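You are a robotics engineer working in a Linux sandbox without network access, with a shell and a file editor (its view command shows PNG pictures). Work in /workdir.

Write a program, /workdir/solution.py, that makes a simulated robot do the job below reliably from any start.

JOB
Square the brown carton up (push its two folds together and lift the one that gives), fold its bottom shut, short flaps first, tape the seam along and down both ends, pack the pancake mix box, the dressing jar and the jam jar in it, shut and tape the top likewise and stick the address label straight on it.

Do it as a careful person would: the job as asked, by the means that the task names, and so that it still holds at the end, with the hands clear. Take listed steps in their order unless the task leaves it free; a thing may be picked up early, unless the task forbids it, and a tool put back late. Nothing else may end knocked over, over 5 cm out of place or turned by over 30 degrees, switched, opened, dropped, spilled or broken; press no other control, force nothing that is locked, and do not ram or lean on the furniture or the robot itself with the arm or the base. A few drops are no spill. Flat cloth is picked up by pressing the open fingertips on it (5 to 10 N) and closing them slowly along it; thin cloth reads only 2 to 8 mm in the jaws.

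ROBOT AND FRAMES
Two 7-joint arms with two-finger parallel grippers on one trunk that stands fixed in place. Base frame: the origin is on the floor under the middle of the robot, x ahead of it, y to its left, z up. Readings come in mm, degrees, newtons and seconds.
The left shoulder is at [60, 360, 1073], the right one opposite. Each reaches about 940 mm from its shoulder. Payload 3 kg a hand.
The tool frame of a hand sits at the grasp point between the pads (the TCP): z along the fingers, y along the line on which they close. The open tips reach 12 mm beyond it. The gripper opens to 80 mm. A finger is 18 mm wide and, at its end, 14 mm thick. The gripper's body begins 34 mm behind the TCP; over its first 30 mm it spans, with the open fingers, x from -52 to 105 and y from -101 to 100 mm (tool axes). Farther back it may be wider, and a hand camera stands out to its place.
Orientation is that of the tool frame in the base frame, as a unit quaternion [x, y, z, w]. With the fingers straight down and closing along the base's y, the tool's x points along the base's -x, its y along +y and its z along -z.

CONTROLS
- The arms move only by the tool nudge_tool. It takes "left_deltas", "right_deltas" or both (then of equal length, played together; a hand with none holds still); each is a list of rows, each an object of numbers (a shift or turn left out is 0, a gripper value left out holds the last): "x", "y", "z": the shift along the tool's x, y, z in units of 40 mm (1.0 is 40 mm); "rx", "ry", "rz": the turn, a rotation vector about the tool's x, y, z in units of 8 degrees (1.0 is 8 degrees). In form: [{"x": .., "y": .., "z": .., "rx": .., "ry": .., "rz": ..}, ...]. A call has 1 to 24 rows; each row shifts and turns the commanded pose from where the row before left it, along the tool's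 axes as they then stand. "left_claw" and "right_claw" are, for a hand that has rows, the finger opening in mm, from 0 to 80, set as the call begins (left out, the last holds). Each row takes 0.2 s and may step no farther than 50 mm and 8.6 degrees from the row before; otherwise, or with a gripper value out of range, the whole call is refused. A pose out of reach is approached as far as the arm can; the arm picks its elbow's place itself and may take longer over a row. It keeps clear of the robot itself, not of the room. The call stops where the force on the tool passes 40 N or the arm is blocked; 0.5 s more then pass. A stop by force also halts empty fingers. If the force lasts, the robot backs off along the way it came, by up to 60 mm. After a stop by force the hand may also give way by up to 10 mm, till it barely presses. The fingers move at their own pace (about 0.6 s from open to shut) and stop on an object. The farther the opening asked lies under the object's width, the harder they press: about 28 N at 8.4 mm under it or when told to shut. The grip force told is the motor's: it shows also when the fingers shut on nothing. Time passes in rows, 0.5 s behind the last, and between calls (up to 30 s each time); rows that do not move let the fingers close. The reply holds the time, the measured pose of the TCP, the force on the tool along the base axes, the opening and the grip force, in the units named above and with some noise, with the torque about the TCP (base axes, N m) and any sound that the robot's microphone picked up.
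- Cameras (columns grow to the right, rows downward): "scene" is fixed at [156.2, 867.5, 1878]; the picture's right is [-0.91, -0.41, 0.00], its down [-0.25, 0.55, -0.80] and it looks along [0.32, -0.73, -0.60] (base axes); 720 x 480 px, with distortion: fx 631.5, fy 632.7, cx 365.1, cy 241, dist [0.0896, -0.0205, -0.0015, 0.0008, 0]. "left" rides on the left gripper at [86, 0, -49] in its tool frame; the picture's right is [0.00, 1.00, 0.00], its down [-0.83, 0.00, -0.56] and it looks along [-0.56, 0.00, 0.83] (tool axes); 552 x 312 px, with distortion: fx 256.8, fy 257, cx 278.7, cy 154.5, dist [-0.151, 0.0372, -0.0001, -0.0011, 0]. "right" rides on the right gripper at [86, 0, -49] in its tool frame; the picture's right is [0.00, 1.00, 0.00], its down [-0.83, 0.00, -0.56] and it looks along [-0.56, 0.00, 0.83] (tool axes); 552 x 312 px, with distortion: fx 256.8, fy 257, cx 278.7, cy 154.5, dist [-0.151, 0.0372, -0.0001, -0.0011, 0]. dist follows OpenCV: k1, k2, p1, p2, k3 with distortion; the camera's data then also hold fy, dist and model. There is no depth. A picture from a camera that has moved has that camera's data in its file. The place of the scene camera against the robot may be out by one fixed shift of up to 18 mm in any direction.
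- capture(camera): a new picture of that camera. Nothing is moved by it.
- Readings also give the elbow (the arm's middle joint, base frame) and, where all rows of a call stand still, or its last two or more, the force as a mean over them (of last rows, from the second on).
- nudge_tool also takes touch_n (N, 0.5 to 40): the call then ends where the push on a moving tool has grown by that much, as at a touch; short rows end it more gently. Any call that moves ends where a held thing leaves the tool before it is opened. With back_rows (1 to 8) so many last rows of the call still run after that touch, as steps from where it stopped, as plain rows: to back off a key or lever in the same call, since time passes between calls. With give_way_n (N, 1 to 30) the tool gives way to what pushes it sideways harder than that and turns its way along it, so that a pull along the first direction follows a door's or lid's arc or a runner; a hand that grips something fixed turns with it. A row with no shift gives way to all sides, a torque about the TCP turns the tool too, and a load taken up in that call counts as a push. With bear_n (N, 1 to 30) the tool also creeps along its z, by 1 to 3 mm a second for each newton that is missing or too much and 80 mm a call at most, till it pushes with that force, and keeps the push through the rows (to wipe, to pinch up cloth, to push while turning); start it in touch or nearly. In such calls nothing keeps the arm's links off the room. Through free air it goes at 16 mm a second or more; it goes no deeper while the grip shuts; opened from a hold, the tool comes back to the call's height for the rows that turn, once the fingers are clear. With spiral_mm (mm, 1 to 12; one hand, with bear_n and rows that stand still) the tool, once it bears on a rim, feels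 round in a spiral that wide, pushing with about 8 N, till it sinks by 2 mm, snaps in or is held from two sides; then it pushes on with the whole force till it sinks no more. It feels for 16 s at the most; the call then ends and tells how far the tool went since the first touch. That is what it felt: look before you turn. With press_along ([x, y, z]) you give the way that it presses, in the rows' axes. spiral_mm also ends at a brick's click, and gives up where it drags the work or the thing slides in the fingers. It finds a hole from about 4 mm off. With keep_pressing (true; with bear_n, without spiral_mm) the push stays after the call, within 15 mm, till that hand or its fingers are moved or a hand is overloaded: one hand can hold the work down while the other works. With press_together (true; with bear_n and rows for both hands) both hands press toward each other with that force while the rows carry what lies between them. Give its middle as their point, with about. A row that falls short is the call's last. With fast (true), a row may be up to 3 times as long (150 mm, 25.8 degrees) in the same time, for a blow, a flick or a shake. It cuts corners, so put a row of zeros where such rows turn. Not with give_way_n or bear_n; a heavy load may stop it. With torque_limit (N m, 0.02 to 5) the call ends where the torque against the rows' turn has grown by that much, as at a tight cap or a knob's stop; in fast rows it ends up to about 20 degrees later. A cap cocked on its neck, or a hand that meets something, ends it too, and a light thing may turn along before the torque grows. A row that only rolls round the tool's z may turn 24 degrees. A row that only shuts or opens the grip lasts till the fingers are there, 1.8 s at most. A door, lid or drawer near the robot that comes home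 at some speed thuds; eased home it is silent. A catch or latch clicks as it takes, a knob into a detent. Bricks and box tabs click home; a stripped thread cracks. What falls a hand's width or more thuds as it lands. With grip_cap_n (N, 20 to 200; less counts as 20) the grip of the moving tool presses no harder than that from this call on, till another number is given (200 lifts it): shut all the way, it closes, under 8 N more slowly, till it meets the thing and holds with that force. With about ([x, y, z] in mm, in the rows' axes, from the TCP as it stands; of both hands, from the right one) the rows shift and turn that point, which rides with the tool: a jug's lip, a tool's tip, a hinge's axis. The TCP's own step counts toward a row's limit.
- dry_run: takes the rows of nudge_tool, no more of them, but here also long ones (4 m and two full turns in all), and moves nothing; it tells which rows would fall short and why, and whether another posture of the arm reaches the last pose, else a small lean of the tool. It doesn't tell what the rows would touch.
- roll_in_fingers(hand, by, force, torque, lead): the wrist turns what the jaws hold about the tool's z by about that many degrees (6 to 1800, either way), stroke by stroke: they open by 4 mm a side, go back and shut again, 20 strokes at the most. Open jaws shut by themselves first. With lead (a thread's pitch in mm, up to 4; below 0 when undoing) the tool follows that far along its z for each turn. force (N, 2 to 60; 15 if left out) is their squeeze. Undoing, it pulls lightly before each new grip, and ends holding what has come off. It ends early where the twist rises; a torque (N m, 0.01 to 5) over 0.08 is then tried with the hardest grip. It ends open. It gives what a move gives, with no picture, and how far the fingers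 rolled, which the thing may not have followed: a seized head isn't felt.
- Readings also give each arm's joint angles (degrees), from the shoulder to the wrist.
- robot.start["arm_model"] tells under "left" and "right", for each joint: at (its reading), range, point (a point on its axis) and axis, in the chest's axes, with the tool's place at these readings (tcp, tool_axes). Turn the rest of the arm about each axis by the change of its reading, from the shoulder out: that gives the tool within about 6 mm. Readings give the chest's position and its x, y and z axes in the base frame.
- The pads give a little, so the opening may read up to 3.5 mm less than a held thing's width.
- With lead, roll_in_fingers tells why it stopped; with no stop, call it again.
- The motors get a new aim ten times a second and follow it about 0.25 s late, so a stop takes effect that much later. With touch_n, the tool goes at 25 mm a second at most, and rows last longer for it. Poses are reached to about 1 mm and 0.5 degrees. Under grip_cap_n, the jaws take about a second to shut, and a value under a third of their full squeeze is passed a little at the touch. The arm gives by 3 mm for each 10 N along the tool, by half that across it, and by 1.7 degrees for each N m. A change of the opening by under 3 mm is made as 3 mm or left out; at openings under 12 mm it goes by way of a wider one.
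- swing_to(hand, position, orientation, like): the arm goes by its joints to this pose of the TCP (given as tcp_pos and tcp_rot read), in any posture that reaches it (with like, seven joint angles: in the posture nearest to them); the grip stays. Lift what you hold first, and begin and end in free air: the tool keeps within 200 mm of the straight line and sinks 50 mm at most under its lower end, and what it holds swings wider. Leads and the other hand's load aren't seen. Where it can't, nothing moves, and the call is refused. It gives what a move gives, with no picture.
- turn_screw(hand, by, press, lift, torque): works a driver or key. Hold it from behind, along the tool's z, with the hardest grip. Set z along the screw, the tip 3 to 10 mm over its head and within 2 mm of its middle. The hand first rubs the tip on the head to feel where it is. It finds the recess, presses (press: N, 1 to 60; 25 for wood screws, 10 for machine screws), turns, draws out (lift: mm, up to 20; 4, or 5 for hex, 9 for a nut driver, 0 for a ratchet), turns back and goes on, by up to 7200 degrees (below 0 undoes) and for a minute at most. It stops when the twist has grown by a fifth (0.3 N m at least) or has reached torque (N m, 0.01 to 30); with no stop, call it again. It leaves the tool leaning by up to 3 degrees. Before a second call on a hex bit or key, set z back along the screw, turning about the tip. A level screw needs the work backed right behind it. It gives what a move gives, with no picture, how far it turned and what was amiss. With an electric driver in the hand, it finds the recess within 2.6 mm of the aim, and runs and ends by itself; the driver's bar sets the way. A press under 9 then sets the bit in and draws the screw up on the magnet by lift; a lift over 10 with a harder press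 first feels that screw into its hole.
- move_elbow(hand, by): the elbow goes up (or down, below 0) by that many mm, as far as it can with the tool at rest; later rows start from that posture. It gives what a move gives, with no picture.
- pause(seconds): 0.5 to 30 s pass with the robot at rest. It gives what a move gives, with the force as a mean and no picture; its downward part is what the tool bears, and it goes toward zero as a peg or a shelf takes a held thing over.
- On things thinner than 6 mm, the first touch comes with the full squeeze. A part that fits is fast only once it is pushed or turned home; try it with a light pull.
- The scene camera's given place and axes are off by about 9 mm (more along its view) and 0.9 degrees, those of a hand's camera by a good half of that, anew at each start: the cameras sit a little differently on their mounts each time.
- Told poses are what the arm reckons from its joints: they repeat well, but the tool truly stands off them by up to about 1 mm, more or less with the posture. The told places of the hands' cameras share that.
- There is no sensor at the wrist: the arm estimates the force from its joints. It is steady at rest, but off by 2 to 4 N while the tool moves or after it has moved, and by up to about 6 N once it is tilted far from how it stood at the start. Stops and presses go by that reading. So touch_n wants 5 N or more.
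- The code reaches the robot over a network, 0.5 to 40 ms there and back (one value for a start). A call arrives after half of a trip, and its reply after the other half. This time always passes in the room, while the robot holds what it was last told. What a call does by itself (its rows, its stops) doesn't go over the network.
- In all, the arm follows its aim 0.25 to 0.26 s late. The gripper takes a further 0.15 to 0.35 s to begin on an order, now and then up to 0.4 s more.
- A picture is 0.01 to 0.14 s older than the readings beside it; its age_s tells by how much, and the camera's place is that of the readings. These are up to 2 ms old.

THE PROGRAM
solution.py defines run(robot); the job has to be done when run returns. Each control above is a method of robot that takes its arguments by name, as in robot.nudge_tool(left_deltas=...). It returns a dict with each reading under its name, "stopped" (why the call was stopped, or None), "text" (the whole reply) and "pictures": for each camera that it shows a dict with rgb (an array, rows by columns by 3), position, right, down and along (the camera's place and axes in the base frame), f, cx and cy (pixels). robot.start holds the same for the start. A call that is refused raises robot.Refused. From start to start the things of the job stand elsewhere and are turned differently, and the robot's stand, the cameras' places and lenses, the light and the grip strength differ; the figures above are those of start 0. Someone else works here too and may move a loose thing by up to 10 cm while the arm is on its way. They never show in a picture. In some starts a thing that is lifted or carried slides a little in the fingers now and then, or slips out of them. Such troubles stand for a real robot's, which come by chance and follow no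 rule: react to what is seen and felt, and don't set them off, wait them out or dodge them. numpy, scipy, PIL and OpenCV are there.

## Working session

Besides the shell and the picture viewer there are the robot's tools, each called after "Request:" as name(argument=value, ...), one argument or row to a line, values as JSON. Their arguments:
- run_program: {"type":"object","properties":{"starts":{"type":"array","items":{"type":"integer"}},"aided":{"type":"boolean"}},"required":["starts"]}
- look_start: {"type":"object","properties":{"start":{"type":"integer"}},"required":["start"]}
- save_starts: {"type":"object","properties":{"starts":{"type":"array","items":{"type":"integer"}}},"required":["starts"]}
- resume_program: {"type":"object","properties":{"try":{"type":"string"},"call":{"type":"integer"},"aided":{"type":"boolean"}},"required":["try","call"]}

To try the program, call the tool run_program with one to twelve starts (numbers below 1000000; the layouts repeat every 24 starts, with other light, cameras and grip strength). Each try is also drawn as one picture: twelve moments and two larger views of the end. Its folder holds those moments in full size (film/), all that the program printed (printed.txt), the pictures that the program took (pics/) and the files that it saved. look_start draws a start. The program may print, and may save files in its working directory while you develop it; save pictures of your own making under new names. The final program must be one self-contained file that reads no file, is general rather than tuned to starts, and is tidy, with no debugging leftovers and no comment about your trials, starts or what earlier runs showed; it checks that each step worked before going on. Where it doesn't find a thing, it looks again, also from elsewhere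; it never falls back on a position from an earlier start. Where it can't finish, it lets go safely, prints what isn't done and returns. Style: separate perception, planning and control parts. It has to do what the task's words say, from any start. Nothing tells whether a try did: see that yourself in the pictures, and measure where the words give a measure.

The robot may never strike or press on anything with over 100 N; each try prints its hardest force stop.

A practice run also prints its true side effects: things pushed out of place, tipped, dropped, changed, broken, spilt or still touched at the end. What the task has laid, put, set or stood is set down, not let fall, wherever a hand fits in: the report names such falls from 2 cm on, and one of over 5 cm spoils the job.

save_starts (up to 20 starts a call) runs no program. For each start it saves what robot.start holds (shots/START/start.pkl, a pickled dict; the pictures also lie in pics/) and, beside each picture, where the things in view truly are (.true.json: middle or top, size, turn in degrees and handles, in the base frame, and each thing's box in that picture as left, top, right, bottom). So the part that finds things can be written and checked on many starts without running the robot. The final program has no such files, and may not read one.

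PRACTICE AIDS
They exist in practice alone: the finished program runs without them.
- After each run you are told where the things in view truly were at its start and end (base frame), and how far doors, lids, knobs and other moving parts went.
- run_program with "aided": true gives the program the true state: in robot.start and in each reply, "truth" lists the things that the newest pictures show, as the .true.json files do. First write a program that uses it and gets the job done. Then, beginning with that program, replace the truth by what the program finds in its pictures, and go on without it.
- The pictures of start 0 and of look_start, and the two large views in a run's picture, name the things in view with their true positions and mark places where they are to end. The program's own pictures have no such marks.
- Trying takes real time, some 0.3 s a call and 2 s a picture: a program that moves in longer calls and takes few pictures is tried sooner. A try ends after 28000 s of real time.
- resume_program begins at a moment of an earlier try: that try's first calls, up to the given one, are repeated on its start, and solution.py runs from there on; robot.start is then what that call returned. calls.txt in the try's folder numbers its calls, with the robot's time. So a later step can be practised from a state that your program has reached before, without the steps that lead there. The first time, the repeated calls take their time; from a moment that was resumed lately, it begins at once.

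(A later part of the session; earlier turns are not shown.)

View /workdir/tmp/m.png

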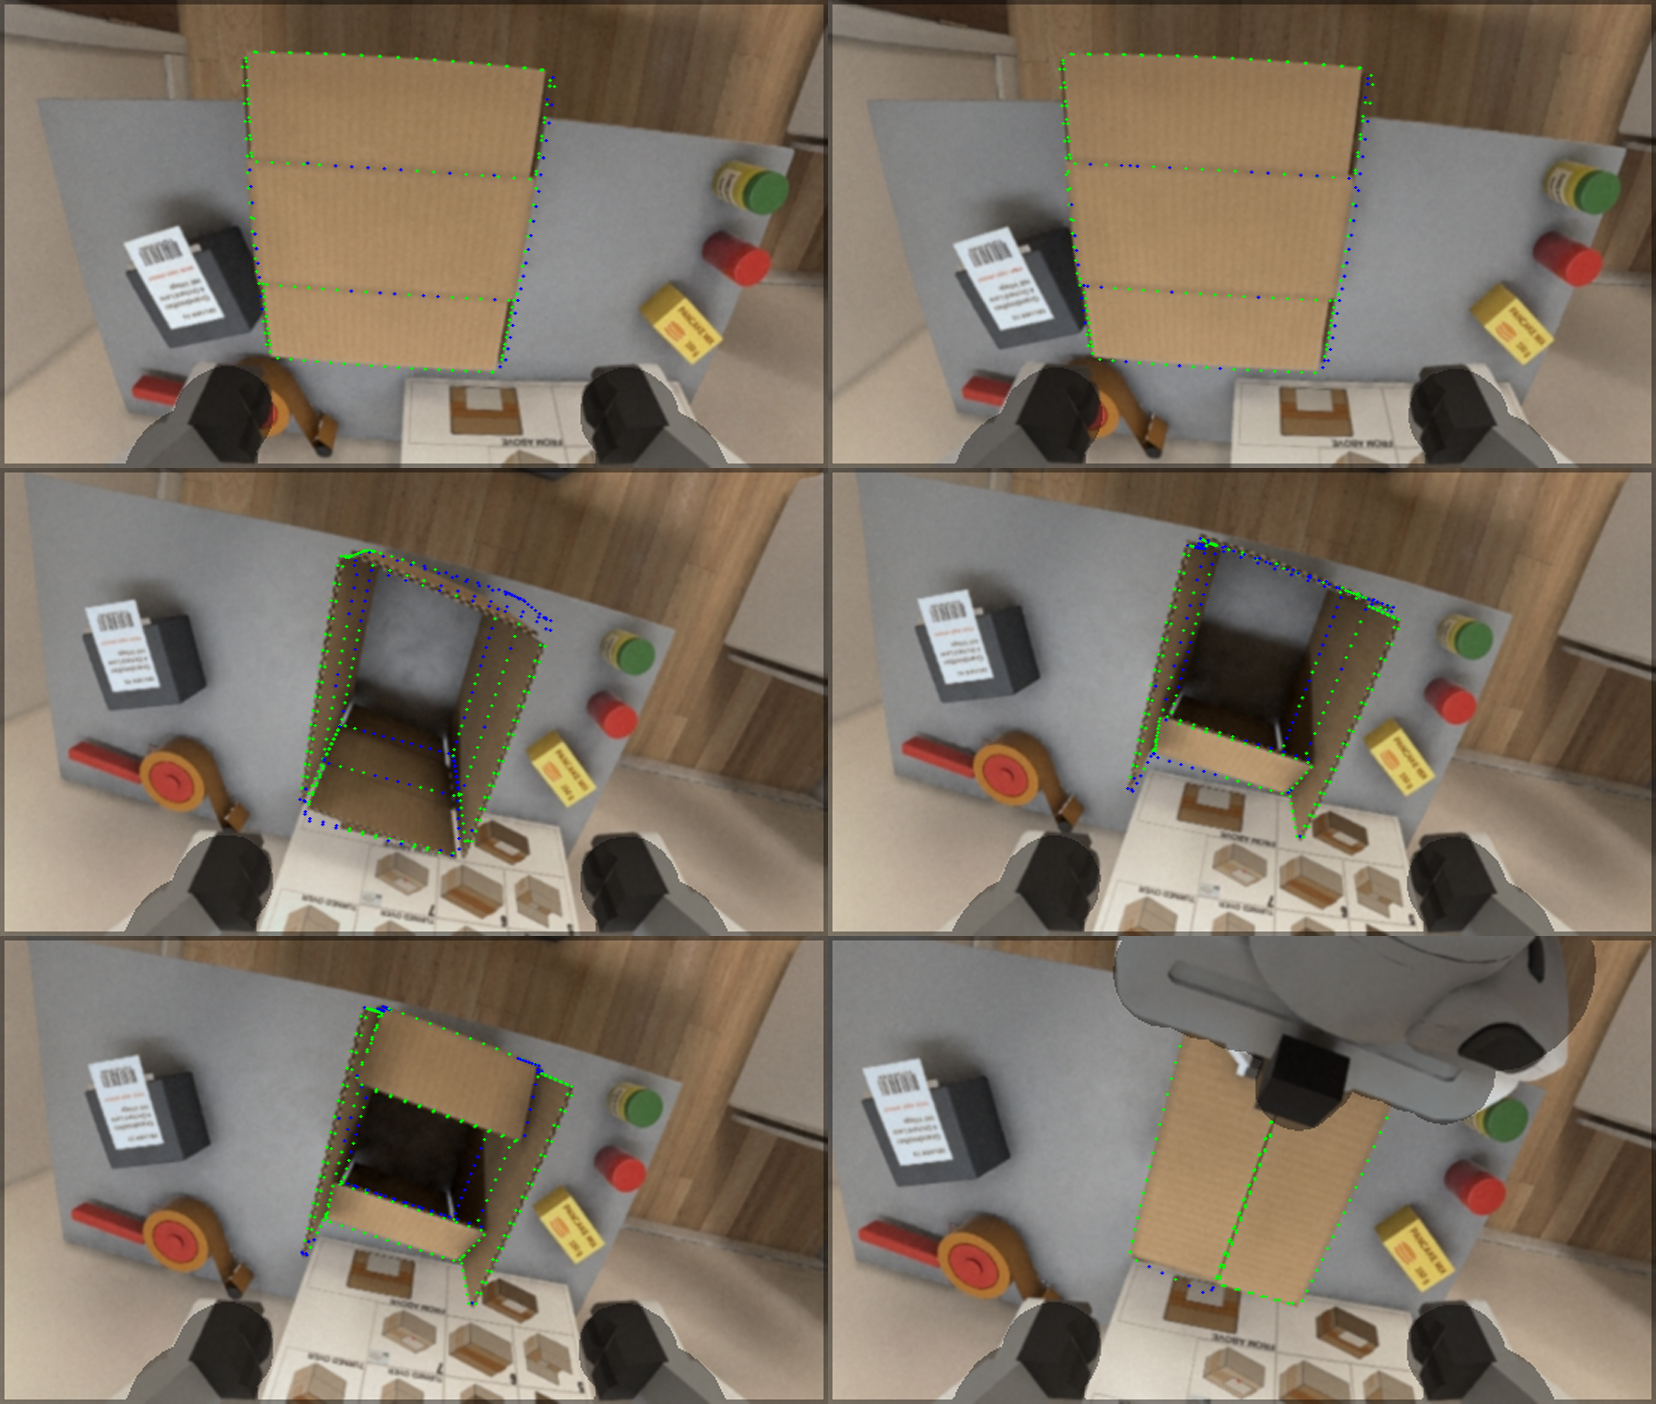

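```bash
cd /workdir; wc -l src/*.py dev/*.py
```

```text
   197 src/10_geometry.py
   102 src/15_things.py
   210 src/20_pictures.py
   191 src/25_eyes.py
   219 src/30_arms.py
   281 src/40_plans.py
   283 src/45_choices.py
   161 src/50_body.py
   408 src/60_job.py
   186 dev/base.py
    92 dev/box.py
    20 dev/cam.py
    46 dev/dims.py
   128 dev/fake.py
   102 dev/harness.py
    48 dev/kin.py
    13 dev/plot.py
    49 dev/see.py
  2736 total
```

```bash
cd /workdir; cat src/10_geometry.py src/15_things.py
```

```text
"""Square up a flat carton, tape its bottom, pack three goods, tape its top and label it.

Parts: geometry, perception, planning, control.  Units: mm, degrees, newtons; base frame.
"""
import functools
import itertools
import math

import cv2
import numpy as np

# =============================================================================================
# Geometry
# =============================================================================================

X, Y, Z = np.eye(3)
HANDS = ('left', 'right')
OTHER = {'left': 'right', 'right': 'left'}


class Trouble(Exception):
    """A step did not work out."""


def vec(*values):
    return np.array(values, float)


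def unit(v):
    return np.asarray(v, float) / np.linalg.norm(v)


def level(v):
    return vec(v[0], v[1], 0)


def sin(degrees):
    return math.sin(math.radians(degrees))


def cos(degrees):
    return math.cos(math.radians(degrees))


def wrap(degrees, period=360):
    return (degrees + period / 2) % period - period / 2


def ramp(x, xs, ys):
    return float(np.interp(x, xs, ys))


def span(first, last, step):
    return np.linspace(first, last, 1 + max(1, math.ceil(abs(last - first) / step)))


def heading(degrees):
    return vec(cos(degrees), sin(degrees), 0)


def bearing(v):
    return math.degrees(math.atan2(v[1], v[0]))


def from_rotvec(radians):
    return cv2.Rodrigues(np.asarray(radians, float))[0]


def to_rotvec(R):
    return cv2.Rodrigues(np.ascontiguousarray(R))[0].ravel()


def turn(axis, degrees):
    return from_rotvec(unit(axis) * math.radians(degrees))


def axes(z, x):
    """The rotation with this z axis whose x axis is nearest to x."""
    z = unit(z)
    x = unit(x - z * (z @ x))
    return np.column_stack([x, np.cross(z, x), z])


def leaning(camera_side, degrees):
    """Fingers down, the camera toward camera_side and raised by leaning the hand away from it."""
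    side = unit(level(camera_side))
    return axes(side * sin(degrees) - Z * cos(degrees), side * cos(degrees) + Z * sin(degrees))


DOWN = leaning(-X, 0)


class Pose:
    """A place and an orientation."""

    def __init__(self, p, R=np.eye(3)):
        self.p, self.R = np.asarray(p, float), R

    @staticmethod
    def upright(p, yaw):
        return Pose(p, turn(Z, yaw))

    @staticmethod
    def touching(point, R, tip):
        """The pose with orientation R whose own point tip lies at point."""
        return Pose(point - R @ tip, R)

    x = property(lambda self: self.R[:, 0])
    y = property(lambda self: self.R[:, 1])
    z = property(lambda self: self.R[:, 2])
    yaw = property(lambda self: bearing(self.x))

    def __matmul__(self, other):
        return Pose(self.p + self.R @ other.p, self.R @ other.R)

    def inverse(self):
        return Pose(-self.R.T @ self.p, self.R.T)

    def at(self, x, y, z):
        return self.p + self.R @ (x, y, z)

    def outer(self, points):
        return np.asarray(points) @ self.R.T + self.p

    def inner(self, points):
        return (np.asarray(points) - self.p) @ self.R

    def moved(self, shift):
        return Pose(self.p + shift, self.R)

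    def raised(self, by):
        return self.moved(Z * by)

    def at_height(self, z):
        return self.raised(z - self.p[2])

    def backed(self, by):
        return self.moved(-self.z * by)

    def angle_to(self, other):
        return math.degrees(np.linalg.norm(to_rotvec(self.R.T @ other.R)))

    def distance_to(self, other):
        return float(np.linalg.norm(self.p - other.p))

    def toward(self, other, share):
        return Pose(self.p + (other.p - self.p) * share, self.R @ from_rotvec(to_rotvec(self.R.T @ other.R) * share))


def subdivide(paths, step, swivel):
    """Fills in equally long lists of poses, in step with each other; their first poses are left out."""
    filled = [[] for _ in paths]
    for k in range(1, len(paths[0])):
        count = max(max(1, math.ceil(path[k - 1].distance_to(path[k]) / step - 1e-3),
                        math.ceil(path[k - 1].angle_to(path[k]) / swivel - 1e-3)) for path in paths)
        for path, out in zip(paths, filled):
            out += [path[k - 1].toward(path[k], i / count) for i in range(1, count + 1)]
    return filled


class Solid:
    """A block: the pose of its middle and its size.  Fingers and loads may come close to a support."""

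    def __init__(self, pose, size, support=False):
        self.pose, self.half, self.support = pose, np.asarray(size, float) / 2, support

    def placed(self, pose):
        return Solid(pose @ self.pose, 2 * self.half, self.support)

    def corners(self):
        return self.pose.outer(np.array(list(itertools.product((-1, 1), repeat=3))) * self.half)

    def distance(self, points):
        out = np.abs(self.pose.inner(points)) - self.half
        return np.linalg.norm(np.maximum(out, 0), axis=-1) + np.minimum(out.max(axis=-1), 0)

    def surface(self, spacing=25):
        """Points all over the block's faces."""
        ticks = [np.linspace(-h, h, 1 + math.ceil(2 * h / spacing)) for h in self.half]
        grid = np.stack(np.meshgrid(*ticks), -1).reshape(-1, 3)
        return self.pose.outer(grid[(np.abs(grid) >= self.half - 1e-6).any(axis=1)])


def block(x, y, z, support=False):
    """The solid between these limits along each axis."""
    limits = np.array([x, y, z], float)
    return Solid(Pose(limits.mean(axis=1)), np.abs(limits[:, 1] - limits[:, 0]), support)


def clearance(points, solids, radii=0):
    """The least distance from balls to solids, along the last axis of the balls."""
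    least = np.full(np.shape(points)[:-2], 999.0)
    for solid in solids:
        least = np.minimum(least, (solid.distance(points) - radii).min(axis=-1, initial=999))
    return least


# ---------------------------------------------------------------------------------------------
# The shapes of the things
# ---------------------------------------------------------------------------------------------

CARD, LENGTH, WIDTH, FLAP = 3.5, 210, 150, 75.5
LONG_HINGE, SHORT_HINGE = 50.5, 47.0            # from the middle of the walls
RIGHT, FAR, LEFT, NEAR = range(4)               # the walls; left and right are the long ones
ON_FLAPS, ON_BOTTOM = LONG_HINGE + FLAP, LONG_HINGE + CARD / 2      # height of the middle over the table
SHUT = (90, 90, 90, 90)


class Carton:
    """The carton: x along its long walls, y across them, z toward the flaps that are worked on."""

    def __init__(self, pose, upper=(0, 0, 0, 0), lower=(0, 0, 0, 0), skew=90):
        self.pose, self.upper, self.lower, self.skew = pose, tuple(upper), tuple(lower), skew

    def changed(self, **values):
        return Carton(**{**vars(self), **values})

    def with_flap(self, wall, angle):
        return self.changed(upper=[angle if k == wall else old for k, old in enumerate(self.upper)])

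    @staticmethod
    def lying(floor, skew):
        """The carton on the long wall whose middle is floor, with its z toward -x of floor."""
        return Carton(floor @ Pose((0, 0, WIDTH / 2 + CARD), np.column_stack([-Y, Z, -X])), skew=skew)

    def stands(self):
        return self.pose.z[2] > 0.5

    def floor(self):
        """The frame on the table under a lying carton."""
        return self.pose @ Carton.lying(Pose((0, 0, 0)), 90).pose.inverse()

    def lid(self):
        """The frame in the middle of the upper face of the shut carton."""
        return self.pose @ Pose((0, 0, ON_BOTTOM))

    def wall(self, k):
        """The middle of a wall: y outward, z along the tube."""
        first, rise = vec(-LENGTH / 2, -WIDTH / 2, 0), heading(self.skew) * WIDTH
        ring = [first, first + LENGTH * X, first + LENGTH * X + rise, first + rise]
        along = unit(ring[(k + 1) % 4] - ring[k])
        outward = np.cross(along, Z)
        middle = (ring[k] + ring[(k + 1) % 4]) / 2 + outward * CARD / 2
        return self.pose @ Pose(middle, np.column_stack([-along, outward, Z]))

    def flap(self, k, angle=None, end=1):
        """The middle of a flap's hinge: y along its outer face's normal, z toward its free edge."""
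        angle = (self.upper if end > 0 else self.lower)[k] if angle is None else angle
        hinge = SHORT_HINGE if k % 2 else LONG_HINGE
        return self.wall(k) @ Pose((0, 0, end * hinge), turn(Y, 90 - 90 * end) @ turn(X, angle))

    def solids(self):
        plates = []
        for k in range(4):
            half, hinge = (WIDTH / 2, SHORT_HINGE) if k % 2 else (LENGTH / 2, LONG_HINGE)
            plates.append(block((-half, half), (-CARD / 2, CARD / 2), (-hinge, hinge)).placed(self.wall(k)))
            plates += [block((2 - half, half - 2), (-CARD / 2, CARD / 2), (0, FLAP)).placed(self.flap(k, end=end))
                       for end in (1, -1)]
        return plates


# The other things have their frame on the table under their middle.
PANCAKE, DRESSING, JAM, GUN, FEEDER, LEAFLET, TABLE, CARTON = (
    'pancake mix box', 'dressing jar', 'jam jar', 'tape gun', 'label feeder', 'leaflet', 'table', 'carton')
GOODS = (PANCAKE, DRESSING, JAM)
PANCAKE_SIZE, JAR_RADIUS, JAR_HEIGHT = (105, 54, 42), 25, 65
GUN_HUB, GUN_ROLLER, GUN_GRIP = vec(37.5, 12.5, 53), vec(141.5, -49, 27), vec(-42, -17, 29)
ROLLER_RADIUS = 12.5
FEEDER_HEIGHT, LABEL_LENGTH, LABEL_WIDTH = 75, 114, 76
LABEL_END = vec(-83, 0, FEEDER_HEIGHT)          # the middle of the label's free end, in the feeder's frame
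TABLE_DEPTH, TABLE_WIDTH = 499, 904             # x of the table points from its near edge to the wall
BEFORE_ROBOT = Pose((780, -260, 740))           # where the table is looked for, at the height of its top
JAR_SHAPE = [Solid(Pose((0, 0, JAR_HEIGHT / 2), turn(Z, angle)), (2 * JAR_RADIUS, 26, JAR_HEIGHT)) for angle in (0, 60, 120)]
SHAPES = {
    PANCAKE: [Solid(Pose((0, 0, PANCAKE_SIZE[2] / 2)), PANCAKE_SIZE)],
    DRESSING: JAR_SHAPE,
    JAM: JAR_SHAPE,
    GUN: [Solid(Pose(GUN_HUB * (1, 1, 0) + 28 * Z, turn(Z, angle)), (106, 54, 56)) for angle in (0, 60, 120)]
    + [block((-153, -20), (-29, -5), (12, 46)), block((70, 154), (-62, -18), (0, 54))],
    FEEDER: [block((-59, 59), (-60, 60), (0, FEEDER_HEIGHT)), block((-84, 0), (-38, 38), (FEEDER_HEIGHT - 3, FEEDER_HEIGHT + 3))],
    LEAFLET: [Solid(Pose((-14, 0, 145), turn(Y, 19.5)), (14, 420, 310)), block((-68, 68), (-210, 210), (0, 25))],
    TABLE: [block((-TABLE_DEPTH / 2, TABLE_DEPTH / 2), (-TABLE_WIDTH / 2, TABLE_WIDTH / 2), (-60, 0), support=True),
            block((TABLE_DEPTH / 2, 900), (-2000, 2000), (-740, 1500))],
}



class Room:
    """What is known to stand where."""

    def __init__(self):
        self.places = {}
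        self.carton = None

    def solids(self, *but):
        found = [solid.placed(pose) for name, pose in self.places.items() if name not in but for solid in SHAPES[name]]
        return found + (self.carton.solids() if self.carton and CARTON not in but else [])
```

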